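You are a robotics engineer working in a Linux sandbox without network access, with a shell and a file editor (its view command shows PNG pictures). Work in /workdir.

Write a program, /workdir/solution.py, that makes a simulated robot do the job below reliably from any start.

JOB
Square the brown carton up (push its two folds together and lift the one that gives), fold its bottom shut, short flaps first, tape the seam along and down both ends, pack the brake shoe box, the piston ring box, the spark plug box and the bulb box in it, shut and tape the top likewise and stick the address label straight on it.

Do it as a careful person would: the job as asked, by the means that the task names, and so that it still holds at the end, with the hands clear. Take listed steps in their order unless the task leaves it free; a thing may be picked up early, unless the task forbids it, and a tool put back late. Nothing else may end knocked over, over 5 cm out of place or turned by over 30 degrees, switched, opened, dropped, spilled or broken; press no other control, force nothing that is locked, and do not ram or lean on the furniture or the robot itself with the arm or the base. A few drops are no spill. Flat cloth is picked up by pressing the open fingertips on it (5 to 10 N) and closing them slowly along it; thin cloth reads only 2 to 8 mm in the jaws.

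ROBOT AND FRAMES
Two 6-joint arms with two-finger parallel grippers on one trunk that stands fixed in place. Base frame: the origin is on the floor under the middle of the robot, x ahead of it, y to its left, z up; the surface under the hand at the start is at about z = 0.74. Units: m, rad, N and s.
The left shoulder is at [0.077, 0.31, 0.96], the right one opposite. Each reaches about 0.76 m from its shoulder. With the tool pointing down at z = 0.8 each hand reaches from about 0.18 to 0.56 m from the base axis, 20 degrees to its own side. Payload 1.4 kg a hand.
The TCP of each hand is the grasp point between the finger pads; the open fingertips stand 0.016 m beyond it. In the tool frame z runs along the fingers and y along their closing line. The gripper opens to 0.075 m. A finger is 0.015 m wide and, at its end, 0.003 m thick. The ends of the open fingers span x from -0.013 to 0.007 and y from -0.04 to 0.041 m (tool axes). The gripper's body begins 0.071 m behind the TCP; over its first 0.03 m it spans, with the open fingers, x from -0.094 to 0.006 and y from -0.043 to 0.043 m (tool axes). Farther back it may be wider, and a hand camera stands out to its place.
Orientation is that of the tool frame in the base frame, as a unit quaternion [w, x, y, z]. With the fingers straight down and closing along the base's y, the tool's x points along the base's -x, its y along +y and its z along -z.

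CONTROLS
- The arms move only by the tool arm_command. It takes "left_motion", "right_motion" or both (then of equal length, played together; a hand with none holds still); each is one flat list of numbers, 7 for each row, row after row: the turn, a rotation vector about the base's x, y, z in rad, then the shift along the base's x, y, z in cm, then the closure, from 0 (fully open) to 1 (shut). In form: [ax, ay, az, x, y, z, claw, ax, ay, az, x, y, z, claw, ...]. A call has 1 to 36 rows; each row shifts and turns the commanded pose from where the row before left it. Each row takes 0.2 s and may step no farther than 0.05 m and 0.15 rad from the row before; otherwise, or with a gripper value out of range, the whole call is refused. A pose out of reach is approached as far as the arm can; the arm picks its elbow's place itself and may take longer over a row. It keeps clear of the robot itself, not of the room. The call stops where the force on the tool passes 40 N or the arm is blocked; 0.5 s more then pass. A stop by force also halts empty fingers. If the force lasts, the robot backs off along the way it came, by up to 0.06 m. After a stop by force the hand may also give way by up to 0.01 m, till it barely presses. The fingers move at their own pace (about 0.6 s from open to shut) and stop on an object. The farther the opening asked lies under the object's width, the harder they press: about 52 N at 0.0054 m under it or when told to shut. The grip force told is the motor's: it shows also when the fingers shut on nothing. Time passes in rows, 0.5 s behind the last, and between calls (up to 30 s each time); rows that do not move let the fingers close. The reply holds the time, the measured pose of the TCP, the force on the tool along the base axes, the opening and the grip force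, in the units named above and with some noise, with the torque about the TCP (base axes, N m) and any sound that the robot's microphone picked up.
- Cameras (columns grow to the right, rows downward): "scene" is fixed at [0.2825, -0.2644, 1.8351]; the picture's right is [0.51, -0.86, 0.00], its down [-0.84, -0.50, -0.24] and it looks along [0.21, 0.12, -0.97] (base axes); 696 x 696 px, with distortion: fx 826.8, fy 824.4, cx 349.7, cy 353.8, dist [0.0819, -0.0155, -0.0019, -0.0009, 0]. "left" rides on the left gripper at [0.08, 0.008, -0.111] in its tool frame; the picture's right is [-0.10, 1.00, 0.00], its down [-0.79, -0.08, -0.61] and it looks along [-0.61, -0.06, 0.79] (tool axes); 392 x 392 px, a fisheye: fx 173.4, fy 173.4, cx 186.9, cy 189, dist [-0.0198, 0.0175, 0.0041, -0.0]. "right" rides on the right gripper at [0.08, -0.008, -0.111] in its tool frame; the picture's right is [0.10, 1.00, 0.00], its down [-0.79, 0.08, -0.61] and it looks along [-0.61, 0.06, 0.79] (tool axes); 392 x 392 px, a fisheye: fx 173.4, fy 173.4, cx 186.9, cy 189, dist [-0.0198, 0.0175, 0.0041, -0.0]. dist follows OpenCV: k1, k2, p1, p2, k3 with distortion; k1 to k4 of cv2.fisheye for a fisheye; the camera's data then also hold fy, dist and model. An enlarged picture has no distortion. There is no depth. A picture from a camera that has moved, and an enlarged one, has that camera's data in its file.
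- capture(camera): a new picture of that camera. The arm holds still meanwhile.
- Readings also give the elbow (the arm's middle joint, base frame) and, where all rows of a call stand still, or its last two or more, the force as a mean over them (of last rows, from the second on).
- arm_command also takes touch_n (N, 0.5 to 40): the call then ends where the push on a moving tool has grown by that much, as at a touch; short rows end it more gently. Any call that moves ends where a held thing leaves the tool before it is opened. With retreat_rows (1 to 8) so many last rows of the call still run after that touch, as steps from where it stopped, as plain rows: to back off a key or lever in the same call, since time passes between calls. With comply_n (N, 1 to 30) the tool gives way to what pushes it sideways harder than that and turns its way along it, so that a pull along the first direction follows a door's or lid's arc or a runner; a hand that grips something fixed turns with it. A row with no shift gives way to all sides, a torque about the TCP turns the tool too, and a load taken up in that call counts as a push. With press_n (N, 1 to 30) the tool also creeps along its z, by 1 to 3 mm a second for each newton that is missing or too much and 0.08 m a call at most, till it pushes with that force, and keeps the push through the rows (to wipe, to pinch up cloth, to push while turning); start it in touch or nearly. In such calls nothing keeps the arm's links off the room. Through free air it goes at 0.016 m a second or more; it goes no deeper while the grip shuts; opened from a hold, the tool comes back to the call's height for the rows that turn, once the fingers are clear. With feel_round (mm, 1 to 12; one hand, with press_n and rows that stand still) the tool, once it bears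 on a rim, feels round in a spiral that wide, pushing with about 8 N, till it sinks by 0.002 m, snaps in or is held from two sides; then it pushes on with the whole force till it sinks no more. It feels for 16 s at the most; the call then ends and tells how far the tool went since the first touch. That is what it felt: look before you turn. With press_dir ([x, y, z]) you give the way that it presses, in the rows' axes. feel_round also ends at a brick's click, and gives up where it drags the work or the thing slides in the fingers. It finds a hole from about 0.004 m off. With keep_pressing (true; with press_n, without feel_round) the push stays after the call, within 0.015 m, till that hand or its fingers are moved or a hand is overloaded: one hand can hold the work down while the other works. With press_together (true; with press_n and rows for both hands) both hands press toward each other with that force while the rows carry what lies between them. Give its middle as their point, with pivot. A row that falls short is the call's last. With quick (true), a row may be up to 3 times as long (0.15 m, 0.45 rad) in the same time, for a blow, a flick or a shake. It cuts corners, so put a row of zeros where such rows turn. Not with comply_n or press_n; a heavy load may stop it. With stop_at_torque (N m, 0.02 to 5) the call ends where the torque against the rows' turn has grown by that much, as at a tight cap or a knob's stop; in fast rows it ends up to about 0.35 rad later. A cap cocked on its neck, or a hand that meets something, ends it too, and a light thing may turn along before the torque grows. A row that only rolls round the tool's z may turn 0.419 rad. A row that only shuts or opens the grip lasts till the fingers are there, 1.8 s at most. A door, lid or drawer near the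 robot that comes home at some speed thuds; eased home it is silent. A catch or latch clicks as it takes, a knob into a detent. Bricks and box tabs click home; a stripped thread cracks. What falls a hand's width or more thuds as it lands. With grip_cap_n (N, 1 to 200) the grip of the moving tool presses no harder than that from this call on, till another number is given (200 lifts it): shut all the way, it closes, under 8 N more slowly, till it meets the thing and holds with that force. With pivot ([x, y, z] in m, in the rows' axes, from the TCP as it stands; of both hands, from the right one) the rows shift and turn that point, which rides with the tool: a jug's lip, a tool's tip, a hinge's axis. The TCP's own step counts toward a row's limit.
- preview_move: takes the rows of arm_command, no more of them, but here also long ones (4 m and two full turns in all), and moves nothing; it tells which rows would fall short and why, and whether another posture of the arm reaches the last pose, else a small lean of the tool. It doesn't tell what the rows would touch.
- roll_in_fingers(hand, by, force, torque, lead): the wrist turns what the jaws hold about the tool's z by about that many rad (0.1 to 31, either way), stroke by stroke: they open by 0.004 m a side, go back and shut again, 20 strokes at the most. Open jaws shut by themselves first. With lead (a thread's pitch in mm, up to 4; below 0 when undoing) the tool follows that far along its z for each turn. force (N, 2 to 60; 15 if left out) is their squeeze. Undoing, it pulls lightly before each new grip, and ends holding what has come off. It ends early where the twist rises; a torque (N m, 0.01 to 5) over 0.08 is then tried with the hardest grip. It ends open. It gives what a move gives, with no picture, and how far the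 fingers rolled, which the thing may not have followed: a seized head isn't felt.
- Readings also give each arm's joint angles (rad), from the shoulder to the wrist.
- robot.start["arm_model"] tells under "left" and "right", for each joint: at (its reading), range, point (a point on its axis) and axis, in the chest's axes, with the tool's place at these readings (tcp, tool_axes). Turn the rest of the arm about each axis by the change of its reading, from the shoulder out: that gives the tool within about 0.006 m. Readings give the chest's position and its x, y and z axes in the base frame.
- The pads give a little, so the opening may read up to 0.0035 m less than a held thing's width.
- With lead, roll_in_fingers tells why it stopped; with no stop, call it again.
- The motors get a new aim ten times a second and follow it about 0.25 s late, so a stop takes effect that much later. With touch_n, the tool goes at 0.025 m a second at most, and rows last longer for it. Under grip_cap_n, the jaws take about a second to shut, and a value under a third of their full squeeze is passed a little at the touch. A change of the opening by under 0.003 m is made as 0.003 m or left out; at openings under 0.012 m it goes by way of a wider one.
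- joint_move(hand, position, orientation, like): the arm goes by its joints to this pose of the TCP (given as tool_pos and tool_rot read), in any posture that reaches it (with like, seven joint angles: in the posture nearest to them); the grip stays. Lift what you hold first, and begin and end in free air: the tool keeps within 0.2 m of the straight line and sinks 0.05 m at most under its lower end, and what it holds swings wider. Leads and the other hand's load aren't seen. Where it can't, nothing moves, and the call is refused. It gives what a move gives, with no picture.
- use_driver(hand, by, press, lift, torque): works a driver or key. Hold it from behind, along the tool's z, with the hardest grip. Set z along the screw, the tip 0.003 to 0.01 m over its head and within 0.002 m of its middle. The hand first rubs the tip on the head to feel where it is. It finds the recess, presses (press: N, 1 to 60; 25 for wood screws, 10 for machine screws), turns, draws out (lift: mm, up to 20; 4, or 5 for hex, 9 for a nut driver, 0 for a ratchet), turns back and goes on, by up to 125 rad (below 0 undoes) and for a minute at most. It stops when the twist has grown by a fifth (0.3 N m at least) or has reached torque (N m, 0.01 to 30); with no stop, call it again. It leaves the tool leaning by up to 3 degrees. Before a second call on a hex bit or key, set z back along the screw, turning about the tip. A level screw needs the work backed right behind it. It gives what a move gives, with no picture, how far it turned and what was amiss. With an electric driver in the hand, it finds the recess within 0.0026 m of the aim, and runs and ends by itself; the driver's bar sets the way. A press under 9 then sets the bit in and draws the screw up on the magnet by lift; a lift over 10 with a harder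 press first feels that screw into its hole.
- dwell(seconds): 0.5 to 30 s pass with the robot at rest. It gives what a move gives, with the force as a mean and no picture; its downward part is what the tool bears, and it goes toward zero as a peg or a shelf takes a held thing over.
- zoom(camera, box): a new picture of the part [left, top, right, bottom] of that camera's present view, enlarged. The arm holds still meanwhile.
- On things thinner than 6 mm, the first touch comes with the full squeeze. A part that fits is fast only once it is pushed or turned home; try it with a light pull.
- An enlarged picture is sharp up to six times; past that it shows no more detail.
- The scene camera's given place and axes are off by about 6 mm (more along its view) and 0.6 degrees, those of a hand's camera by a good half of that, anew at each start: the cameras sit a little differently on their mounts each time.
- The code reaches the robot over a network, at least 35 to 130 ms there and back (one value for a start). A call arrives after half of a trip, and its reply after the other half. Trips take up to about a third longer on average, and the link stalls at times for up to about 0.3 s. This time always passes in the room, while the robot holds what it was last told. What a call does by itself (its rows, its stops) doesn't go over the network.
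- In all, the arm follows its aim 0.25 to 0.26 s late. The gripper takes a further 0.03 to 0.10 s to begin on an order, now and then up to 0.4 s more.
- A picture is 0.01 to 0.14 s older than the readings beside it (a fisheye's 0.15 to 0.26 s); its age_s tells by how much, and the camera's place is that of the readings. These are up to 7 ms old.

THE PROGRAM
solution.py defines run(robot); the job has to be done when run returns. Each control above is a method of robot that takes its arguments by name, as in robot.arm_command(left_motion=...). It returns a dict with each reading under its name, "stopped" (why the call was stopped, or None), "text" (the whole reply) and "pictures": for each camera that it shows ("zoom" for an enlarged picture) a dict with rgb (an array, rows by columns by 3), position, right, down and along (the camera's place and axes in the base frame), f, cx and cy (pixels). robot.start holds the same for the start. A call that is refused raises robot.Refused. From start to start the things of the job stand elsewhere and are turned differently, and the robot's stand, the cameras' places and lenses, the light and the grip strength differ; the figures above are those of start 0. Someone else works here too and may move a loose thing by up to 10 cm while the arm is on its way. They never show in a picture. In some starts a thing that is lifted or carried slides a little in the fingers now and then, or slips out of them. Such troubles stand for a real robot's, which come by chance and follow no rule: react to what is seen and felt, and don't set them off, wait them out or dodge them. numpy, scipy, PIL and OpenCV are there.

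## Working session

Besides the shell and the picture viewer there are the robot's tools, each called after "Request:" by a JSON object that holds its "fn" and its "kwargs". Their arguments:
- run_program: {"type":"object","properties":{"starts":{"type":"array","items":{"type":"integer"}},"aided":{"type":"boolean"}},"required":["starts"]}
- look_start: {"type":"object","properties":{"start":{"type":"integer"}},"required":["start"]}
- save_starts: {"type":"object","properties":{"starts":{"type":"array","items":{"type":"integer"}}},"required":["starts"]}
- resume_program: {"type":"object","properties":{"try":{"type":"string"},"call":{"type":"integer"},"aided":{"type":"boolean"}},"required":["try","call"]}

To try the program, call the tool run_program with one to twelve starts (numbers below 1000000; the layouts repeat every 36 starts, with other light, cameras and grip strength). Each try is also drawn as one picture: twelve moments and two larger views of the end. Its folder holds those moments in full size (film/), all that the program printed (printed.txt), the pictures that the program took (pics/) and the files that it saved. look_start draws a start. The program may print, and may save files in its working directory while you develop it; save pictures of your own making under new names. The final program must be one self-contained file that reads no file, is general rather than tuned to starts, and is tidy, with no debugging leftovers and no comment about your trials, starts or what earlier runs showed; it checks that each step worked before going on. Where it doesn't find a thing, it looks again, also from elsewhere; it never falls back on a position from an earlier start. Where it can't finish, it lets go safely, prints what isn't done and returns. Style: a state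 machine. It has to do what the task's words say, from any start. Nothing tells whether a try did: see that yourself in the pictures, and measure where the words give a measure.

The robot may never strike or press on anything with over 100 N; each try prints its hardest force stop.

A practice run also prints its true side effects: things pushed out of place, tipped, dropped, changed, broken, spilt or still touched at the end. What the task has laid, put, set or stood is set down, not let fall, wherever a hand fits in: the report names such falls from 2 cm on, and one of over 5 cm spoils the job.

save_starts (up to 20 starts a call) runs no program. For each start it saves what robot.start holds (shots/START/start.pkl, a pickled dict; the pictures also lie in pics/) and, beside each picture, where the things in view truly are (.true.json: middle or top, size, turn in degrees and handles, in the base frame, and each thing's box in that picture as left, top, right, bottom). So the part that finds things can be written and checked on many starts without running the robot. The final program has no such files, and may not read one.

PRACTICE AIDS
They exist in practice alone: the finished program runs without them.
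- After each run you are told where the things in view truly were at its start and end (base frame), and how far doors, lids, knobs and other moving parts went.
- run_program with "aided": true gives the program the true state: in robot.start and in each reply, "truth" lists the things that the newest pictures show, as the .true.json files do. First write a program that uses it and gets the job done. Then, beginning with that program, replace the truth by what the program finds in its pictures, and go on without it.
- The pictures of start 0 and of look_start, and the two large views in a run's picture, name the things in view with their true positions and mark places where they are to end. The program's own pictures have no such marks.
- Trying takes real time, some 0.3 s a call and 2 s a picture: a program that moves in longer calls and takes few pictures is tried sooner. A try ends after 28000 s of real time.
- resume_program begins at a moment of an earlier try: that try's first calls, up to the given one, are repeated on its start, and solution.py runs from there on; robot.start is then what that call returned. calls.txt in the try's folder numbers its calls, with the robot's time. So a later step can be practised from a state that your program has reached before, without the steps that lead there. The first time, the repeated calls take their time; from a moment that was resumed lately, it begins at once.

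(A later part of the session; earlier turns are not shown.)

```bash
cd /workdir && cat arm.py
```

```text
from contextlib import suppress

import numpy as np
from scipy.spatial.transform import Rotation

# --------------------------------------------------------------------------
# Geometry
# --------------------------------------------------------------------------
X, Y, Z = np.eye(3)
ZERO = np.zeros(3)
TABLE = 0.74


class Trouble(Exception):
    """A step did not work out."""


def vec(*numbers):
    return np.array(numbers, float)


def norm(v):
    return float(np.linalg.norm(v))


def unit(v):
    return np.asarray(v, float) / (norm(v) or 1)


def sin(degrees):
    return np.sin(np.radians(degrees))


def cos(degrees):
    return np.cos(np.radians(degrees))


def wrap(degrees, period=360.0):
    return (degrees + period / 2) % period - period / 2


def heading(degrees):
    return vec(cos(degrees), sin(degrees), 0)


def bearing(v):
    return float(np.degrees(np.arctan2(v[1], v[0])))


def about(axis, radians):
    """The matrix of a turn about a unit axis, or a stack of them for many angles."""
    x, y, z = axis
    k = np.array([[0, -z, y], [z, 0, -x], [-y, x, 0]])
    radians = np.asarray(radians)[..., None, None]
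    return np.eye(3) + np.sin(radians) * k + (1 - np.cos(radians)) * (k @ k)


def rot(axis, degrees):
    return about(unit(axis), np.radians(degrees))


def turned(rotvec):
    return about(unit(rotvec), norm(rotvec)) if norm(rotvec) > 1e-12 else np.eye(3)


def rotvec(matrix):
    return Rotation.from_matrix(matrix).as_rotvec()


def frame(z, x):
    """The axes whose z is given and whose x lies as near to x as it can."""
    z = unit(z)
    x = unit(x - z * (x @ z))
    return np.column_stack([x, np.cross(z, x), z])


def tool(azimuth, tilt, roll=0.0):
    """Fingers down, raised by tilt toward azimuth and rolled about themselves."""
    return rot(Z, azimuth) @ rot(Y, -tilt) @ frame(-Z, -X) @ rot(Z, roll)


class Block:
    """A box in the room."""

    def __init__(self, centre, size, R=np.eye(3)):
        self.centre, self.size, self.R = np.asarray(centre, float), np.asarray(size, float), R

    def distance(self, points):
        d = abs((points - self.centre) @ self.R) - self.size / 2
        return np.linalg.norm(np.maximum(d, 0), axis=-1) + np.minimum(d.max(-1), 0)

    def moved(self, centre, turn=np.eye(3)):
        return Block(centre, self.size, turn @ self.R)


# --------------------------------------------------------------------------
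# The arms
# --------------------------------------------------------------------------
JOINT_LOW = vec(-2.583, -1.536, 0.48, -1.536, 0.035, -2.059)
JOINT_HIGH = vec(3.019, 2.059, 3.054, 1.536, 3.107, 2.059)
STIFFNESS = vec(80, 80, 80, 10, 10, 10)                    # N m / rad
DEAD_BAND = vec(0.006, 0.019, 0.017, 0.018, 0.013, 0.012)  # rad, from friction
DROOP = vec(0, -0.003, -0.003, 0, 0, 0)                    # rad
SOFTNESS = 0.003                                           # m / N, roughly
MOST_GIVE = 0.112                                          # a command farther off counts as blocked
TIP = vec(-0.002, 0, 0.016)                                # the fingertips, tool axes
OPEN, SHUT = 0.0, 1.0
FINGER_BALLS = np.array(    # x, y, z, radius in tool axes, with the jaws shut
    [(x, side * r, z, r) for side in (1, -1)
     for x, z, r in ((-0.003, 0.011, 0.004), (-0.004, -0.008, 0.007), (-0.003, -0.035, 0.009),
                     (-0.035, -0.025, 0.007), (-0.065, -0.055, 0.007))])
HAND_BALLS = np.array(
    [(x, y, z, 0.008) for x in (-0.088, -0.044, 0.0) for y in (-0.037, 0, 0.037) for z in (-0.078, -0.098)]
    + [(0.03, 0, -0.125, 0.012), (0.055, 0, -0.125, 0.014), (0.08, 0, -0.111, 0.02),
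       (-0.044, 0, -0.125, 0.035), (-0.044, 0, -0.166, 0.038), (-0.044, 0, -0.2, 0.038)])
BULK_BALLS = np.array(      # the hand as the robot sees it when it keeps its arms apart
    [(-0.009, 0, -0.009, 0.012), (-0.015, 0, -0.048, 0.034), (-0.037, 0, -0.09, 0.062),
     (-0.048, 0, -0.166, 0.066), (0.071, 0, -0.097, 0.026)])
NOTHING = np.zeros((0, 4))
BODY = [Block((0, 0, 0.72), (0.31, 0.84, 0.3)), Block((-0.02, 0, 1.1), (0.12, 0.12, 0.6)),
        Block((0.05, 0.3, 0.92), (0.13, 0.13, 0.2)), Block((0.05, -0.3, 0.92), (0.13, 0.13, 0.2))]


def closure(width):
    return float(np.clip(1 - width / 0.075, 0, 1))


def opening(grip):
    return 0.075 * (1 - grip)


class Chain:
    """The kinematics of an arm. Its flaws are the joints' offsets, and the shift and the turn of its base."""

    def __init__(self, side, flaws=np.zeros(12)):
        self.side, self.offsets = side, flaws[:6]
        self.base, self.stance = vec(0.06, 0.3 * side, 0.96) + flaws[6:9], turned(flaws[9:12])

    def chain(self, q):
        """Position and axes of the tool, and each joint's point and axis (for one q or many)."""
        s = self.side
        steps = ((0.02, 0, 0), (0, 0, 0.264), (0.245, 0, 0.06), (0.074, 0, 0),
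                 (0, 0, 0), (0.1663, 0, -0.044))
        axes = (-s * Z, Y, Y, Y, s * Z, -s * X)
        q = q + self.offsets - vec(0, 0, np.pi / 2, 0, np.pi / 2, 0)
        p, R, points, ways = self.base + 0 * q[..., :3], self.stance, [], []
        for i, (axis, step) in enumerate(zip(axes, steps)):
            R = R @ about(axis, q[..., i])
            points.append(p)
            ways.append(R @ axis)
            p = p + R @ step
        return p, R @ np.column_stack([-Z, Y, X]), np.stack(points, -2), np.stack(ways, -2)

    def solve(self, p, R):
        """Joint angles for one pose or many, limits aside; too far a pose gives a stretched arm."""
        x, z = R[..., 0] @ self.stance, R[..., 2] @ self.stance
        d = (p - self.base) @ self.stance - 0.1663 * z - 0.044 * x
        azimuth = np.arctan2(d[..., 1], d[..., 0])
        out = about(Z, azimuth) @ X
        aside = np.clip(z[..., 1] * out[..., 0] - z[..., 0] * out[..., 1], -1, 1)
        pitch = np.arctan2(-z[..., 2], (z * out).sum(-1))
        r, h = (d * out).sum(-1) - 0.02 - 0.074 * np.cos(pitch), d[..., 2] + 0.074 * np.sin(pitch)
        upper, fore = 0.264, np.hypot(0.245, 0.06)
        bend = np.arccos(np.clip((r * r + h * h - upper ** 2 - fore ** 2) / (2 * upper * fore), -1, 1))
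        q2 = np.arctan2(r, h) - np.arctan2(fore * np.sin(bend), upper + fore * np.cos(bend))
        q3 = bend + np.arctan2(0.06, 0.245)
        q4 = wrap(pitch - q2 - q3 + np.pi / 2, 2 * np.pi)
        q5 = np.pi / 2 + self.side * np.arcsin(aside)
        x0 = -np.sin(pitch)[..., None] * out - np.cos(pitch)[..., None] * Z
        q6 = -self.side * np.arctan2((x * np.cross(z, x0)).sum(-1), (x * x0).sum(-1))
        return np.stack([-self.side * azimuth, q2, q3, q4, q5, q6], -1) - self.offsets


class Hand(Chain):
    """One arm as it truly is, with what it was last told and what it reads."""

    def __init__(self, name):
        super().__init__(1 if name == 'left' else -1)
        self.name = name
        self.told = Chain(self.side)  # the arm as the robot takes it to be
        self.q = None                 # joint angles as read
        self.width = None             # opening as read
        self.reading = None           # position, orientation and joint angles as the robot tells them
        self.sent = None              # commanded position and axes
        self.aim = None               # where it is meant to be
        self.sense = np.zeros(6)      # the way each joint last slid
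        self.trim = np.zeros(6)       # learnt correction of the command
        self.load = (0.0, ZERO)       # weight and centre of what it carries
        self.carried = NOTHING        # balls that stand in for what it carries
        self.other = None

    def amend(self, flaws):
        q = self.angles(self.aim)
        super().__init__(self.side, flaws)
        self.aim = self.aim_at(q, self.aim.grip)

    def placed(self, q, own, radii):
        """Centres and radii of the hand's own balls and of eight that stand in for the arm."""
        p, R, joints, _ = self.chain(q)
        shoulder, elbow, wrist, beyond = (joints[..., i:i + 1, :] for i in (1, 2, 3, 4))
        upper = shoulder + vec(0.45, 0.75)[:, None] * (elbow - shoulder)
        fore = elbow + vec(0, 0.25, 0.5, 0.75, 1)[:, None] * (wrist - elbow)
        centres = p[..., None, :] + own[:, :3] @ np.swapaxes(R, -1, -2)
        return np.concatenate([centres, upper, fore, (wrist + beyond) / 2], -2), np.r_[own[:, 3], radii]

    def balls(self, q, width):
        fingers = FINGER_BALLS + np.outer(np.sign(FINGER_BALLS[:, 1]), vec(0, width / 2, 0, 0))
        return self.placed(q, np.vstack([fingers, HAND_BALLS, self.carried]), (0.05, 0.05, 0.05, 0.045, 0.04, 0.04, 0.04, 0.04))

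    def apart(self, q, other_q):
        """The gap between the two arms."""
        (centres, radii), (others, their_radii) = (
            hand.placed(angles, np.vstack([BULK_BALLS, hand.carried]), (0.07, 0.07, 0.045, 0.056, 0.054, 0.05, 0.04, 0.06))
            for hand, angles in ((self, q), (self.other, other_q)))
        distances = np.linalg.norm(centres[..., :, None, :] - others[..., None, :, :], axis=-1)
        return (distances - radii[:, None] - their_radii).min((-1, -2))

    def each_gap(self, q, blocks, width, floor=TABLE, alone=False):
        """The gaps to the floor, to each part of the robot and to each block, for one q or many."""
        centres, radii = self.balls(q, width)
        gaps = [(centres[..., 2] - radii).min(-1) - floor] + ([] if alone else [self.apart(q, self.other.q) - 0.025])
        gaps += [(part.distance(centres[..., :-8, :]) - radii[:-8]).min(-1) - 0.01 for part in BODY]
        return np.stack(gaps + [(block.distance(centres) - radii).min(-1) for block in blocks], -1)

    def gaps(self, *args, **options):
        return self.each_gap(*args, **options).min(-1)

    def route(self, goal, blocks, margin=0.03):
        """Joint angles by way of which the arm gets to the goal with room to spare."""
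        ends = np.array([self.angles(self.aim), self.angles(goal)])
        width = max(self.width, opening(goal.grip if goal.grip is not None else self.aim.grip))
        at_ends = self.each_gap(ends, blocks, width)
        chance = np.random.default_rng(0)
        best, spread = ends[0] + vec(1, 2)[:, None] / 3 * (ends[1] - ends[0]), 0.0
        for spread in (0.0, 0.25, 0.5, 0.25, 0.12):
            vias = best + spread * chance.normal(size=(100 if spread else 1, 2, 6)) * vec(1, 1, 1, 1, 1, 0.4)
            vias = np.clip(np.concatenate([best[None], vias]), JOINT_LOW + 0.05, JOINT_HIGH - 0.05)
            knots = np.concatenate([0 * vias[:, :1] + ends[0], vias, 0 * vias[:, :1] + ends[1]], 1)
            q = np.concatenate([np.linspace(knots[:, i], knots[:, i + 1], 9, axis=1) for i in range(3)], 1)
            strides = np.linalg.norm(np.diff(q, axis=1, prepend=q[:, :1]) * vec(4, 4, 4, 2, 2, 1) / 10, axis=-1)
            gone = np.cumsum(strides, 1)[..., None]
            wanted = np.minimum(margin, np.minimum(at_ends[0] + 0.2 * gone, at_ends[1] + 0.2 * (gone[:, -1:] - gone)))
            lack = np.maximum(wanted - self.each_gap(q, blocks, width) - 0.003, 0).max((1, 2))
            pick = np.argmin(gone[:, -1, 0] + 50 * lack)
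            best = vias[pick]
            if spread == 0 and lack[pick] == 0:
                break
        if lack[pick] > margin:
            raise Trouble('there is no free way for the %s hand' % self.name)
        return best

    def aim_at(self, q, grip=None):
        p, R = self.chain(q)[:2]
        return Aim(p + R @ TIP, R, grip)

    def angles(self, aim):
        return self.solve(aim.point - aim.R @ aim.at, aim.R)

    def command(self, aim):
        """The joint command under which the soft arm holds this aim, friction aside."""
        q = self.angles(aim)
        p, R, points, ways = self.chain(q)
        weight, centre = self.load
        torque = (np.cross(aim.point - points, aim.push) + aim.twist
                  + np.cross(p + R @ centre - points, weight * Z))
        give = (torque * ways).sum(1) / STIFFNESS
        return q + give * min(1, MOST_GIVE / (norm(self.chain(q + give)[0] - p) + 1e-9)) + DROOP

    @property
    def R(self):
        return self.chain(self.q)[1]

    def point(self, at=TIP):
        """Where a point that rides with the tool is."""
        p, R = self.chain(self.q)[:2]
        return p + R @ at


class Aim:
    """A pose of a hand, given by the place of the tool's point `at`, and its push there."""

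    def __init__(self, point, R, grip=None, push=ZERO, at=TIP, twist=ZERO):
        self.point, self.R, self.grip = np.asarray(point, float), R, grip
        self.push, self.at, self.twist = push, at, twist

    def but(self, **changes):
        return Aim(**{**vars(self), **changes})

    def by(self, shift, **changes):
        return self.but(point=self.point + shift, **changes)

    def about(self, at):
        """The same pose, told by another point of the tool."""
        point = self.point + self.R @ (at - self.at)
        return self.but(point=point, at=at, twist=self.twist + np.cross(self.point - point, self.push))

    def toward(self, other, share):
        a = self.about(other.at)
        mixed = {k: getattr(a, k) + share * (getattr(other, k) - getattr(a, k))
                 for k in ('point', 'push', 'twist')}
        return other.but(R=turned(share * rotvec(other.R @ a.R.T)) @ a.R, **mixed)


class Arms:
    """Moves both hands along lists of aims, making up for their softness and friction."""

    def __init__(self, robot):
        self.robot = robot
        self.rips = 0                 # how often tape has been heard coming off the roll
        self.left, self.right = self.hands = Hand('left'), Hand('right')
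        self.left.other, self.right.other = self.right, self.left
        self.read(robot.start)
        for hand in self.hands:
            self.restart(hand, OPEN)

    def read(self, reply):
        self.rips += sum(line.count('rip') for line in reply.get('text', '').splitlines() if line.startswith('heard'))
        for hand in self.hands:
            if hand.name + '_tool_pos' in reply:
                hand.reading = [list(reply[hand.name + key]) for key in ('_tool_pos', '_tool_rot', '_joint angles')]
                position, (w, x, y, z), _ = hand.reading
                hand.q = hand.told.solve(np.array(position), Rotation.from_quat([x, y, z, w]).as_matrix())
                hand.width = reply[hand.name + '_gripper_width']
        return reply

    @staticmethod
    def restart(hand, grip):
        """Takes up from where a stop has left the hand."""
        hand.sent = hand.told.chain(hand.q)[:2]
        hand.aim = Aim(hand.point(), hand.R, grip)
        hand.sense, hand.trim = np.zeros(6), np.zeros(6)

    def move(self, left=None, right=None, speed=0.12, rate=40.0, hold=0, free=0, **options):
        """Each hand goes through its aims, both in step (m/s, degrees/s); the first `free` by the joints."""
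        plans = {hand: aims if isinstance(aims, list) else [aims]
                 for hand, aims in zip(self.hands, (left, right)) if aims is not None}
        steps = {hand: [] for hand in plans}
        for i in range(max(map(len, plans.values()))):
            legs = {}
            for hand, aims in plans.items():
                a, b = steps[hand][-1] if i else hand.aim, aims[min(i, len(aims) - 1)]
                legs[hand] = a, b.but(grip=a.grip) if b.grip is None else b
            count = max(self.rows_for(a, b, speed, rate) for a, b in legs.values())
            for hand, (a, b) in legs.items():
                qa, qb = hand.angles(a), hand.angles(b)
                for share in np.arange(1, count + 1) / count:
                    step = a.toward(b, share)
                    if i < free:
                        p, step.R = hand.chain(qa + share * (qb - qa))[:2]
                        step.point = p + step.R @ step.at
                    steps[hand].append(step)
        commands = {hand: self.commands(hand, steps[hand]) for hand in plans}
        self.play({hand: c + c[-1:] * hold for hand, c in commands.items()}, **options)

    @staticmethod
    def rows_for(a, b, speed, rate):
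        a = a.about(b.at)
        seconds = max(norm(b.point - a.point + SOFTNESS * (b.push - a.push)) / speed,
                      np.degrees(norm(rotvec(b.R @ a.R.T))) / rate, norm(b.push - a.push) / 15)
        return max(1, int(np.ceil(seconds / 0.2 - 1e-6)))

    @staticmethod
    def commands(hand, steps):
        """Joint commands that lead each joint by its dead band the way it is to slide."""
        commands, before = [], hand.angles(hand.aim)
        for step in steps:
            q = hand.angles(step)
            hand.sense = np.clip(hand.sense + (q - before) / 0.002, -1, 1)
            commands.append((hand.command(step) + hand.sense * DEAD_BAND + hand.trim, step.grip))
            before = q
        hand.aim = steps[-1]
        return commands

    def play(self, commands, **options):
        rows = {hand: [] for hand in commands}
        for entries in zip(*commands.values()):
            shifts = {}
            for hand, (q, grip) in zip(commands, entries):
                p, R = hand.told.chain(np.clip(q, JOINT_LOW + 0.004, JOINT_HIGH - 0.004))[:2]
                shifts[hand] = rotvec(R @ hand.sent[1].T), p - hand.sent[0], grip
                hand.sent = p, R
            parts = 1 + int(max(max(norm(turn) / 0.145, norm(shift) / 0.048) for turn, shift, _ in shifts.values()))
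            for hand, (turn, shift, grip) in shifts.items():
                rows[hand] += [[*(turn / parts), *(100 * shift / parts), grip]] * parts
        short = set()
        for first in range(0, len(next(iter(rows.values()))), 36):
            motions = {hand.name + '_motion': [float(x) for row in rows[hand][first:first + 36] for x in row]
                       for hand in rows}
            reply = self.read(self.robot.arm_command(**motions, **options))
            if reply['stopped']:
                for hand in rows:
                    self.restart(hand, motions[hand.name + '_motion'][-1])
                raise Trouble('a move was cut short: ' + reply['stopped'][:110])
            short |= {hand for hand in rows if hand.name + ' hand out of reach' in reply['text']}
        for hand in short:
            self.anchor(hand)
        for hand in short:
            if norm(hand.point(hand.aim.at) - hand.aim.point) > 0.035 or norm(hand.aim.push) > 0:
                self.restart(hand, hand.aim.grip)
                raise Trouble('the %s hand does not get to its aim' % hand.name)

    def anchor(self, hand):
        """A command that was stopped or fell short lies somewhere unknown, so it is set anew to where the hand is."""
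        hand.sent = hand.told.chain(hand.q)[:2]
        position, orientation, like = hand.reading
        with suppress(self.robot.Refused):
            self.read(self.robot.joint_move(hand=hand.name, position=position, orientation=orientation, like=like))

    @staticmethod
    def learn(*hands, gain=0.8):
        """Adds what a hand still lacks of its aim to its further commands."""
        for hand in hands:
            hand.trim = hand.trim + gain * (hand.angles(hand.aim) - hand.q)

    def settle(self, *hands):
        """In free air, takes out what is left between the aim and the readings."""
        for _ in range(3):
            self.wait(0.5)
            commands = {}
            for hand in hands:
                if norm(hand.point(hand.aim.at) - hand.aim.point) > 0.0025:
                    error = np.clip(hand.angles(hand.aim) - hand.q, -0.04, 0.04)
                    hand.sense = np.where(abs(error) > 0.15 * DEAD_BAND, np.sign(error), hand.sense)
                    hand.trim = hand.trim + error
                    commands[hand] = [(hand.command(hand.aim) + hand.sense * DEAD_BAND + hand.trim, hand.aim.grip)] * 2
            if not commands:
                return
            self.play(commands)

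    def go(self, hand, *aims, **options):
        self.move(**{hand.name: list(aims)}, **options)

    def travel(self, hand, goal, blocks, *then, **options):
        """Round the blocks to the goal, and from there straight on through further aims."""
        vias = [hand.aim_at(q, goal.grip) for q in hand.route(goal, blocks)]
        self.go(hand, *vias, goal, *then, free=3, **{'speed': 0.25, 'rate': 60, **options})

    def shift(self, hand, by, **options):
        self.go(hand, hand.aim.by(by), **options)

    def wait(self, seconds):
        self.read(self.robot.dwell(seconds=seconds))

    def grip(self, hand, grip, **options):
        self.go(hand, hand.aim.but(grip=grip), hold=3, **options)


def scores(hand, p, R, blocks=(), width=0.0, floor=-1.0):
    """For each pose: 1 where the joints and the hand have all the room they need, below 0 where they have none."""
    q = hand.solve(p, R)
    joints = np.degrees(np.minimum((q - JOINT_LOW) * (1, 1, 0.6, 1, 1, 1), JOINT_HIGH - q).min(-1)) / 20
    free = hand.gaps(q, blocks, width, floor, alone=True) / 0.015
    return np.minimum(np.minimum(joints, free), 1) + 0.05 * np.minimum(joints, 2)


def ease(hand, aims, blocks=()):
    """The worst score among the aims."""
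    p, R = np.array([aim.point - aim.R @ aim.at for aim in aims]), np.array([aim.R for aim in aims])
    return float(scores(hand, p, R, blocks, max(opening(aim.grip) for aim in aims)).min())
```

```bash
cd /workdir && cat plan.py
```

```text
from arm import *
from itertools import islice, product

# --------------------------------------------------------------------------
# The things
# --------------------------------------------------------------------------
LONG, SHORT, WALL = 0.24, 0.17, 0.1014      # the carton between its creases
CARD, FLAP = 0.0035, 0.086
FLAT, FOLD_HEIGHT = 4, 0.0094               # the most degrees of a flat carton, and where its raised fold then is
OUTSIDE = vec(SHORT + 2 * CARD, LONG + 2 * CARD, WALL + 2 * CARD)
UPRIGHT, UPSIDE_DOWN = TABLE + CARD + WALL, TABLE + FLAP + WALL     # heights of the upper creases
SIDES = ('left', 'right', 'near', 'far')
ITEMS = {'brake shoe box': vec(0.115, 0.055, 0.036), 'piston ring box': vec(0.058, 0.056, 0.020),
         'spark plug box': vec(0.085, 0.026, 0.024), 'bulb box': vec(0.075, 0.040, 0.038)}
LABEL, FEEDER = vec(0.114, 0.076, 0.0), vec(0.118, 0.12, 0.075)
LABEL_FREE = 0.098                          # of its length stands out of the pinch
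GUN = vec(0.307, 0.125, 0.058)              # lying on its side, x from the handle to the roller
HANDLE, ROLLER = vec(-0.056, -0.0175, -0.002), vec(0.142, -0.052, 0.0)
HUB = vec(0.037, 0.008, 0.025)
HANDLE_WIDTH, ROLLER_RADIUS, HUB_RADIUS = 0.023, 0.012, 0.037


class Tube:
    """The carton lying on a long wall, flat or opened; f runs through it, away from the robot."""

    def __init__(self, xy, yaw, angle, shut=False):
        self.c, self.yaw, self.angle = vec(xy[0], xy[1], TABLE), yaw, angle
        self.shut = shut              # at its far end
        self.f, self.a, _ = rot(Z, yaw).T

    def moved(self, xy, yaw):
        return Tube(xy, yaw, self.angle, self.shut)

    def bent(self, angle):
        """At another angle, with its middle where it was."""
        return Tube(self.c + SHORT / 2 * (cos(angle) - cos(self.angle)) * self.a, self.yaw, angle, self.shut)

    def stop(self):
        """The fold that stays on the table."""
        return self.c + (LONG / 2 + 0.001) * self.a

    def fold(self, angle, length=SHORT + 0.004):
        """The fold that rises."""
        return self.c - LONG / 2 * self.a + length * (sin(angle) * Z - cos(angle) * self.a)

    def blocks(self):
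        rising = self.fold(self.angle, SHORT + CARD * sin(self.angle))
        folds = [self.stop(), self.fold(0, 0), rising, rising + LONG * self.a]
        cut = FLAP * self.shut
        walls = [Block((p + q) / 2 + CARD / 2 * Z - cut / 2 * self.f, (WALL + 2 * flap - cut, CARD, norm(q - p)),
                       frame(q - p, self.f))
                 for p, q, flap in zip(folds, folds[1:] + folds[:1], (FLAP, FLAP - 0.004) * 2)]
        bottom = Block(np.mean(folds, axis=0) + WALL / 2 * self.f, (CARD, LONG, SHORT), rot(Z, self.yaw))
        return walls + [bottom] * self.shut


class Box:
    """The carton standing; f is its forward axis, a runs along the seam to the left."""

    def __init__(self, xy, yaw, rim, angle=None):
        self.c, self.yaw, self.rim = vec(xy[0], xy[1], rim), yaw, rim
        self.R = rot(Z, yaw)
        self.f, self.a, _ = self.R.T
        self.angle = dict(angle or dict.fromkeys(SIDES, 0.0))     # of the upper flaps, inward

    def moved(self, xy, yaw):
        return Box(xy, yaw, self.rim, self.angle)

    def out(self, side):
        return {'left': self.a, 'right': -self.a, 'near': -self.f, 'far': self.f}[side]

    def crease(self, side):
        if side in ('near', 'far'):
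            return self.c + SHORT / 2 * self.out(side)
        return self.c + LONG / 2 * self.out(side) - 0.004 * Z

    def axes(self, side, angle):
        """The way a flap runs from its crease, and its outward normal."""
        out = self.out(side)
        return cos(angle) * Z - sin(angle) * out, cos(angle) * out + sin(angle) * Z

    def on(self, side, angle, reach, off=0.0):
        along, normal = self.axes(side, angle)
        return self.crease(side) + reach * along + (CARD + off) * normal

    def blocks(self):
        blocks = []
        for side, angle in self.angle.items():
            out, crease = self.out(side), self.crease(side)
            across, width = np.cross(Z, out), LONG if side in ('near', 'far') else SHORT
            along, normal = self.axes(side, angle)
            height = crease[2] - TABLE
            blocks += [Block(crease + CARD / 2 * out - height / 2 * Z, (CARD, width, height),
                             np.column_stack([out, across, Z])),
                       Block(self.on(side, angle, FLAP / 2, -CARD / 2), (CARD, width, FLAP),
                             np.column_stack([normal, across, along]))]
        return blocks + [Block(self.c - WALL * Z, (SHORT, LONG, CARD), self.R)] * (self.rim < UPSIDE_DOWN)


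def lying(xy, yaw, size, under=TABLE):
    return Block(vec(xy[0], xy[1], under + size[2] / 2), size, rot(Z, yaw))


# --------------------------------------------------------------------------
# How the hands go about each step
# --------------------------------------------------------------------------
def resting(hand):
    """Places for an idle hand, farther and farther out of the way."""
    return [Aim(vec(x, y * hand.side, 1.0), tool(azimuth * hand.side, tilt), hand.aim.grip) for x, y, azimuth, tilt
            in ((0.22, 0.5, 50, 30), (0.13, 0.57, 75, 30), (0.06, 0.7, 90, 50), (-0.12, 0.66, 116, 50))]


def postures(hand, middle, blocks, seed):
    """Poses as unlike as can be from which the hand's camera sees a point, in a handy order."""
    ways = np.random.default_rng(seed).uniform((0.28, -0.1, 0.88, -90, 0, -100), (0.56, 0.3, 1.0, 90, 65, 100), (2500, 6))
    p, R = ways[:, :3] * (1, hand.side, 1), np.array([tool(*way[3:]) for way in ways])
    q, sight = hand.solve(p, R), middle - p + 0.11 * R[..., 2]
    seen = (sight * (R @ (-0.3, 0, 0.95))).sum(1) > 0.9 * np.linalg.norm(sight, axis=1)
    q = q[seen & (scores(hand, p, R) > 0.9) & (hand.gaps(q, blocks, 0.075) > 0.04)]
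    chosen, order = [q[0]], [hand.q]
    while len(chosen) < 9:
        chosen.append(q[np.argmax(np.linalg.norm(q[:, None] - chosen, axis=-1).min(1))])
    while chosen:
        order.append(chosen.pop(np.argmin([norm(angles - order[-1]) for angles in chosen])))
    return [hand.aim_at(angles, OPEN) for angles in order[1:]]


def slanted(toward, forward, x):
    """Fingers down, leaning by (direction, degrees) two ways."""
    return frame(-Z + sum(np.tan(np.radians(lean)) * way for way, lean in (toward, forward)), x)


def from_side(side, lean, flip=1):
    """Fingers down, leaning in from a side; the camera is on that side unless flipped."""
    return frame(-cos(lean) * Z - sin(lean) * side, flip * (cos(lean) * side - sin(lean) * Z))


def dragging(hand, tubes, blocks):
    """The aims by which a hand's fingertips take the flat carton with them through these poses."""
    ways = []
    for forward, tilt in product((-0.09, -0.035, 0.035), (10, 25, 40)):
        points = [tube.c + (0.14 * hand.side - 0.06) * tube.a + forward * tube.f + 0.012 * Z for tube in tubes]
        aims = [Aim(point, tool(bearing(point - hand.base), tilt), SHUT, push=-9 * Z) for point in points]
        ways.append((min(ease(hand, aims + [aims[0].by(0.04 * Z)], blocks), 0.9) - 2 * abs(forward) - tilt / 200, aims))
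    return max(ways, key=lambda way: way[0])[1]


def squeeze(tube, angle, force, leans):
    """The edges of two fingertips press the folds toward each other.

    A flat carton gives only if both bear at half the height of a fold, so the hands lean by as much
    as brings their leading edges there when their trailing edges stand on the table."""
    stop, fold = tube.stop(), tube.fold(angle)
    width = (FOLD_HEIGHT - 0.0075 * sin(11)) / sin(leans[1]) - 0.0055 if leans[1] else 0.0
    return (Aim(stop + 0.003 * tube.a, slanted((-tube.a, leans[0]), (tube.f, 6), -tube.f), SHUT,
                push=-0.88 * force * tube.a - (2 + force / 7) * Z),
            Aim(fold + (CARD if tube.angle < FLAT else -0.002) * Z, slanted((tube.a, leans[1]), (tube.f, 11), -tube.f),
                closure(width), force * unit(stop - fold) - 1.5 * Z * (angle < FLAT), TIP + (width / 2 + 0.003) * Y))


def beside_folds(tube, leans):
    return [aim.by(0.02 * side * tube.a + 0.06 * Z) for aim, side in zip(squeeze(tube, tube.angle, 0, leans), (1, -1))]


def bend(tube, angle, sideways, down):
    """The back of the right hand's finger bears on the risen fold."""
    lean = np.interp(angle, (60, 90, 115), (0, -24, -46))
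    corner = tube.fold(angle) - 0.003 * (sin(angle) * tube.a + cos(angle) * Z)
    return Aim(corner, slanted((tube.a, lean), (tube.f, 11), -tube.f), SHUT, sideways * tube.a - down * Z,
               vec(-0.002, 0.0045, 0.005))


def roll_up(tube, box, far_end, slant, along):
    """The left hand holds the near upper flap of a lying carton and rolls it over its far edge."""
    half = OUTSIDE[0] / 2
    edge, crease = vec(far_end, 0, -half), vec(-WALL / 2, 0, half - CARD / 2)
    held = vec(0.016 - FLAP, along, 0)
    grip = frame(heading(-slant), -heading(-slant - 90))
    first, last = tube.c + far_end * tube.f, box.c * (1, 1, 0) + TABLE * Z - half * box.f
    aims, late = [], far_end < FLAP
    for pitch, share, lift, lead in ((0, 0, 0, 0), (10, 0.1, 4, 8), (22, 0.5, 8, 10), (34, 0.9, 6, 12), (45, 1, 0, 12),
                                     (57, 1, -4, 10), (70, 1, -4, 2), (80, 1, -2, -4), (90, 1, 0, -8)):
        share = min(1, pitch / 70) if late else share
        R = rot(Z, tube.yaw + share * (box.yaw - tube.yaw)) @ rot(Y, pitch)
        flap = R @ rot(Y, lead)
        point = first + share * (last - first) + lift / 1000 * Z + R @ (crease - edge) + flap @ held
        aims.append(Aim(point, flap @ rot(Y, 12 * (pitch == 0)) @ grip, SHUT, at=ZERO))
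    return aims


def spring(side, angle):
    """The moment with which a crease resists."""
    return (0.15 + 0.25 * np.radians(angle)) * (1.4 if side in ('near', 'far') else 1)


def push_flap(box, side, angle, R, width, reach=0.064, share=1.0, at=TIP):
    return Aim(box.on(side, angle, reach, 0.003), R, closure(width), at=at,
               push=-share * spring(side, angle) / reach * box.axes(side, angle)[1])


def fold_short(box, side, angle):
    """The left hand's open fingertips keep the carton from turning; the right hand's are shut."""
    def planned(*values):
        return np.interp(angle, (0, 30, 60, 90, 120), values)

    share = planned(1, 1, 0.9, 0.7, 0.6)
    if side == 'left':
        return push_flap(box, side, angle, from_side(box.a, planned(52, 48, 42, 33, 26)), 0.06, share=share)
    R = (rot(box.a, -planned(38, 36, 30, 18, 15)) @ from_side(-box.a, planned(45, 43, 38, 22, 12))
         @ rot(Z, planned(35, 40, 45, 38, 20)))
    return push_flap(box, side, angle, R, 0.0, share=share)


def pinch_near(box, angle):
    """The left hand holds the near flap by its left end."""
    along = box.axes('near', angle)[0]
    return Aim(box.on('near', angle, 0.05, -CARD / 2) + 0.1 * box.a,
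               frame(-cos(63) * along - sin(63) * box.a, -along), SHUT, at=ZERO)


def bar(box):
    """The slope of the right hand's fingers lies across both short flaps."""
    return Aim(box.c + 0.012 * box.a + 0.035 * box.f - 0.003 * Z, rot(Z, -5) @ from_side(-box.a, 44, -1), SHUT,
               at=vec(-0.045, 0, -0.018))


def shove_near(box, angle):
    return push_flap(box, 'near', angle, from_side(-box.f, 35), 0.05, 0.06, 0.6).by(-0.03 * box.a)


def hook_far(box, angle):
    """The left hand's outer finger draws the far flap down."""
    width = np.interp(angle, [0, 30], [0.075, 0.045])
    z = unit(-Z - np.tan(np.radians(40)) * box.a + np.tan(np.radians(np.interp(angle, [0, 70], [15, 0]))) * box.f)
    y = unit(box.f - z * (z @ box.f))
    sign = np.sign(np.cross(y, z) @ box.a)
    R = np.column_stack([sign * np.cross(y, z), sign * y, z])
    reach, share = (np.interp(angle, (12, 30, 60), values) for values in ((0.063, 0.062, 0.046), (1.3, 1.05, 0.8)))
    return push_flap(box, 'far', angle, R, width, reach, share, vec(-0.002, sign * width / 2, 0.016)).by(
        0.078 * box.a - 0.002 * box.axes('far', angle)[1])


def hold_seam(box):
    """The left hand has a fingertip on each long flap."""
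    return Aim(box.c + 0.072 * box.a + (CARD + 0.002) * Z, from_side(box.a, 37), closure(0.052), push=-16 * Z)


def gun_grip(lean, aside, flip):
    """The tool's axes in the gun's."""
    return rot(X, aside) @ frame(sin(lean) * X - cos(lean) * Z, flip * X)


TAPE_GRIP = gun_grip(18, -5, 1)
CARRY_GRIPS = [gun_grip(lean, aside, -1) for lean, aside in ((10, 0), (20, 0), (30, 0), (30, -10), (40, -10))]
GUN_REST = lying(vec(0.37, -0.53, 0) - rot(Z, 42) @ HANDLE, 42, GUN)
GUN_BALLS = ((vec(0.037, 0.008, 0), 0.058), (ROLLER, 0.025), (vec(0.1, -0.03, 0), 0.03), (vec(-0.13, -0.018, 0), 0.016))


def on_handle(gun, grip):
    return Aim(gun.centre + gun.R @ HANDLE, gun.R @ grip, closure(0.06), at=ZERO)


def roller(box, along, height, lean, push=ZERO):
    """The gun's roller is at a place on the line of the seam, the height counted from the lid."""
    x, y = -cos(48 - lean) * box.a - sin(48 - lean) * Z, cos(48 - lean) * Z - sin(48 - lean) * box.a
    return Aim(box.c + along * box.a + (CARD + height) * Z, np.column_stack([x, y, np.cross(x, y)]) @ TAPE_GRIP,
               SHUT, push, TAPE_GRIP.T @ (ROLLER - HANDLE))


def straddle(hand, boxes, corner, blocks):
    """The ways in which the open fingers can straddle an upright edge of the carton in each of its poses."""
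    choices = []
    for flip, lean in product((1, -1), (0, 10, 20, 30)):
        aims = []
        for box in boxes:
            out, edge = unit(box.R @ corner), box.R @ (corner * OUTSIDE / 2)
            point = box.c + edge - 0.022 * out + (CARD - 0.024) * Z
            slope, across = np.tan(np.radians(lean)) * unit((point - hand.base) * (1, 1, 0)), np.cross(Z, out)
            aims.append(Aim(point, frame(slope - 0.5 * across * (slope @ across) - Z, flip * out), closure(0.06),
                            push=-3.5 * unit(edge)))
        merit = min(ease(hand, [aims[i], aims[i].by(0.04 * Z - 0.02 * unit(aims[i].push))], blocks + [
            Block(boxes[i].c - 0.06 * Z, (SHORT - 0.03, LONG - 0.03, 0.1), boxes[i].R)]) for i in (0, -1))
        choices.append((min(merit, ease(hand, aims), 0.8) - lean / 150, aims, np.array([hand.angles(aim) for aim in aims])))
    return choices


def turning(hands, box, xy, turn, blocks):
    """The aims by which both hands carry two opposite corners through as much of a turn as they can."""
    choices = []
    for step, side in product({min(abs(turn), most) for most in (85, 70, 55, 40, 25, 14)}, (1, -1)):
        there = xy if step == abs(turn) else vec(min(xy[0], 0.425), -0.11)
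        boxes = [box.moved(box.c[:2] + k * (there - box.c[:2]), box.yaw + k * step * np.sign(turn))
                 for k in np.linspace(0, 1, 5)]
        corner = vec(side, 1, 0)
        corner *= np.sign(boxes[2].R @ (corner * OUTSIDE) @ heading(125))
        merit, left, right = max(
            ((min(one[0], two[0], hands[0].apart(one[2], two[2]).min() / 0.06 - 0.7) + (one[0] + two[0]) / 50, one[1], two[1])
             for one, two in product(*(straddle(hand, boxes, hand.side * corner, blocks) for hand in hands))),
            key=lambda choice: choice[0])
        choices.append((min(merit, 0.3) + 0.02 * merit + (step + 30 * (step == abs(turn))) / 1000,
                        merit, left, right, boxes[-1]))
    return max(choices, key=lambda choice: choice[0])[1:]


def tipping(hand, box, forward):
    """A hand has a pad on an end wall and its other finger on the near wall while the carton tips forward."""
    out, inset, rise, height = hand.side * box.a, 0.04, 0.025, 0.127
    first = box.c * (1, 1, 0) + (inset - OUTSIDE[0] / 2) * box.f
    last = box.c * (1, 1, 0) + forward * box.f
    aims = []
    for share in np.linspace(0, 1, 7):
        tipped = rot(box.a, 90 * share)
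        lever = tipped @ ((inset - OUTSIDE[0]) * box.f + height * Z)
        y = tipped @ unit(np.sqrt(0.075 ** 2 - inset ** 2 - rise ** 2) * out + inset * box.f - rise * Z)
        pitch = 50 + 36 * share
        z = cos(pitch) * box.f - sin(pitch) * Z
        z = unit(z - out * (z @ y) / (out @ y))
        point = first + share * (last - first) + (TABLE + lever[2] + 0.004 * sin(180 * share)) * Z
        aims.append(Aim(point + OUTSIDE[1] / 2 * out - 0.0375 * y, frame(z, hand.side * np.cross(y, z)), OPEN))
    return aims


SKEWS = (0, 8, -8, 18, -18, 28, -28, 40, -40, 50, -50)      # that the jaws take out as they close


class Grasp:
    """A way to hold an item from above, told in axes that lie level with x along the jaws' slot."""

    def __init__(self, item, quarter, skew, tilt, lean, along):
        self.size = item.size[[1, 0, 2]] if quarter % 2 else item.size
        length, self.width, height = self.size
        self.R = rot(X, lean) @ tool(0, tilt)
        self.grip = closure(self.width / cos(skew) + 0.028)
        lowest = 0.004 + opening(self.grip) / 2 * abs(sin(lean)) + 0.005 * sin(tilt)
        self.offset = vec(along * length, 0, max(lowest, height - 0.028) + 0.016 * cos(tilt))
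        self.yaw = bearing(item.R[:, 0]) + 90 * quarter
        self.pick = self.at(item.centre, self.yaw, item.centre[2] - height / 2)
        self.pick.R = rot(Z, skew) @ self.pick.R
        self.fits = (self.width / cos(skew) + 0.015 * abs(sin(skew)) < 0.063
                     and lowest + self.width / 2 * abs(sin(lean)) < height - 0.01)
        self.cost = abs(skew) / 80 + abs(lean) / 60 + abs(along) + (tilt / 70) ** 2

    def at(self, xy, yaw, under):
        """The hand's aim with the item standing at a place."""
        return Aim(vec(xy[0], xy[1], under) + rot(Z, yaw) @ self.offset, rot(Z, yaw) @ self.R, self.grip, at=ZERO)

    def balls(self):
        radius = norm(self.size[1:]) / 2
        return np.array([[*(self.R.T @ (vec(x, 0, self.size[2] / 2) - self.offset)), radius]
                         for x in vec(-0.4, 0, 0.4) * self.size[0]])


def grasps(hand, item, blocks, tilts, skews=SKEWS[:7], leans=(0,), alongs=(0,)):
    """The grasps that the hand can reach, the best first, each with its merit."""
    every = [Grasp(item, *way) for way in product(range(4), skews, tilts, leans, alongs)
             if item.size[1 - way[0] % 2] < 0.06]
    every = [grasp for grasp in every if grasp.fits]
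    if not every:
        return []
    p, R = np.array([grasp.pick.point for grasp in every]), np.array([grasp.pick.R for grasp in every])
    width = opening(every[0].grip)
    merits = np.minimum(scores(hand, p, R, blocks, width, TABLE - 0.012), scores(hand, p + 0.07 * Z, R))
    rated = [(min(merit, 0.7) - grasp.cost, grasp) for merit, grasp in zip(merits, every) if merit > 0.2]
    return sorted(rated, key=lambda pair: -pair[0])


def entry(grasp, box, along, row, under):
    """The way of a held item from above the flaps down into the carton."""
    low = grasp.at(box.c + along * box.a + row * box.f, box.yaw - 90, under).but(grip=SHUT)
    top = box.rim + FLAP - under
    return [low.by(up * Z - inward * row * box.f, R=rot(box.f, -raised) @ low.R)
            for up, inward, raised in ((top + 0.04, 0.7, 22), (top - 0.03, 0.7, 8), (top - 0.09, 0.6, 0), (0.045, 0, 0), (0, 0, 0))]


def label_grip(skew, flip):
    """The tool's axes in those of the label's pinched end."""
    return rot(Z, skew) @ frame(X, flip * Y)


def peeling(label, pitch, grip):
    """The left hand comes to the end of the label that stands out from the feeder, pinches it and lifts it."""
    way = label.R[:, 0]
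    pinch = Aim(label.centre - (LABEL_FREE - LABEL[0] / 2) * way, label.R @ rot(Y, pitch) @ grip, closure(0.024))
    return [pinch.by(0.004 * Z - 0.035 * way), pinch] + [
        pinch.by(ahead * way + up * Z, grip=SHUT) for ahead, up in ((0.002, 0.02), (0.01, 0.045), (0.02, 0.11))]


def label_place(box):
    """The label's place on the near half of the lid, with x to the right."""
    return Block(box.c - 0.042 * box.f + CARD * Z, LABEL, box.R @ rot(Z, -90))


def lay_label(place, grip):
    """The way down on which the label's free end lands first and the rest follows it, kept straight."""
    way = place.R[:, 0]
    return [Aim(place.centre + (LABEL[0] / 2 - np.sqrt(LABEL_FREE ** 2 - min(height, 0.045) ** 2)) * way + height * Z,
                place.R @ rot(Y, pitch) @ grip, SHUT) for height, pitch in
            ((0.08, 14), (0.065, 14), (0.045, 14), (0.03, 17), (0.015, 22), (0.005, 27))]


def hold_corner(box):
    """The left hand bears on the lid beside the label."""
    return Aim(box.c + 0.105 * box.a + 0.06 * box.f + (CARD + 0.002) * Z, from_side(box.a, 45), closure(0.02), push=-10 * Z)


def dab(place, along, across=0.0, push=ZERO):
    """The right hand's shut fingertips are on the label."""
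    return Aim(place.centre + place.R @ (along, across, 0), place.R @ slanted((-X, 22), (Y, 10), -Y), SHUT, push)


def dabbing(place, along, across=0.0):
    aim = dab(place, along, across)
    return [aim.by(0.012 * Z), aim, aim.but(push=-7 * Z)]
```

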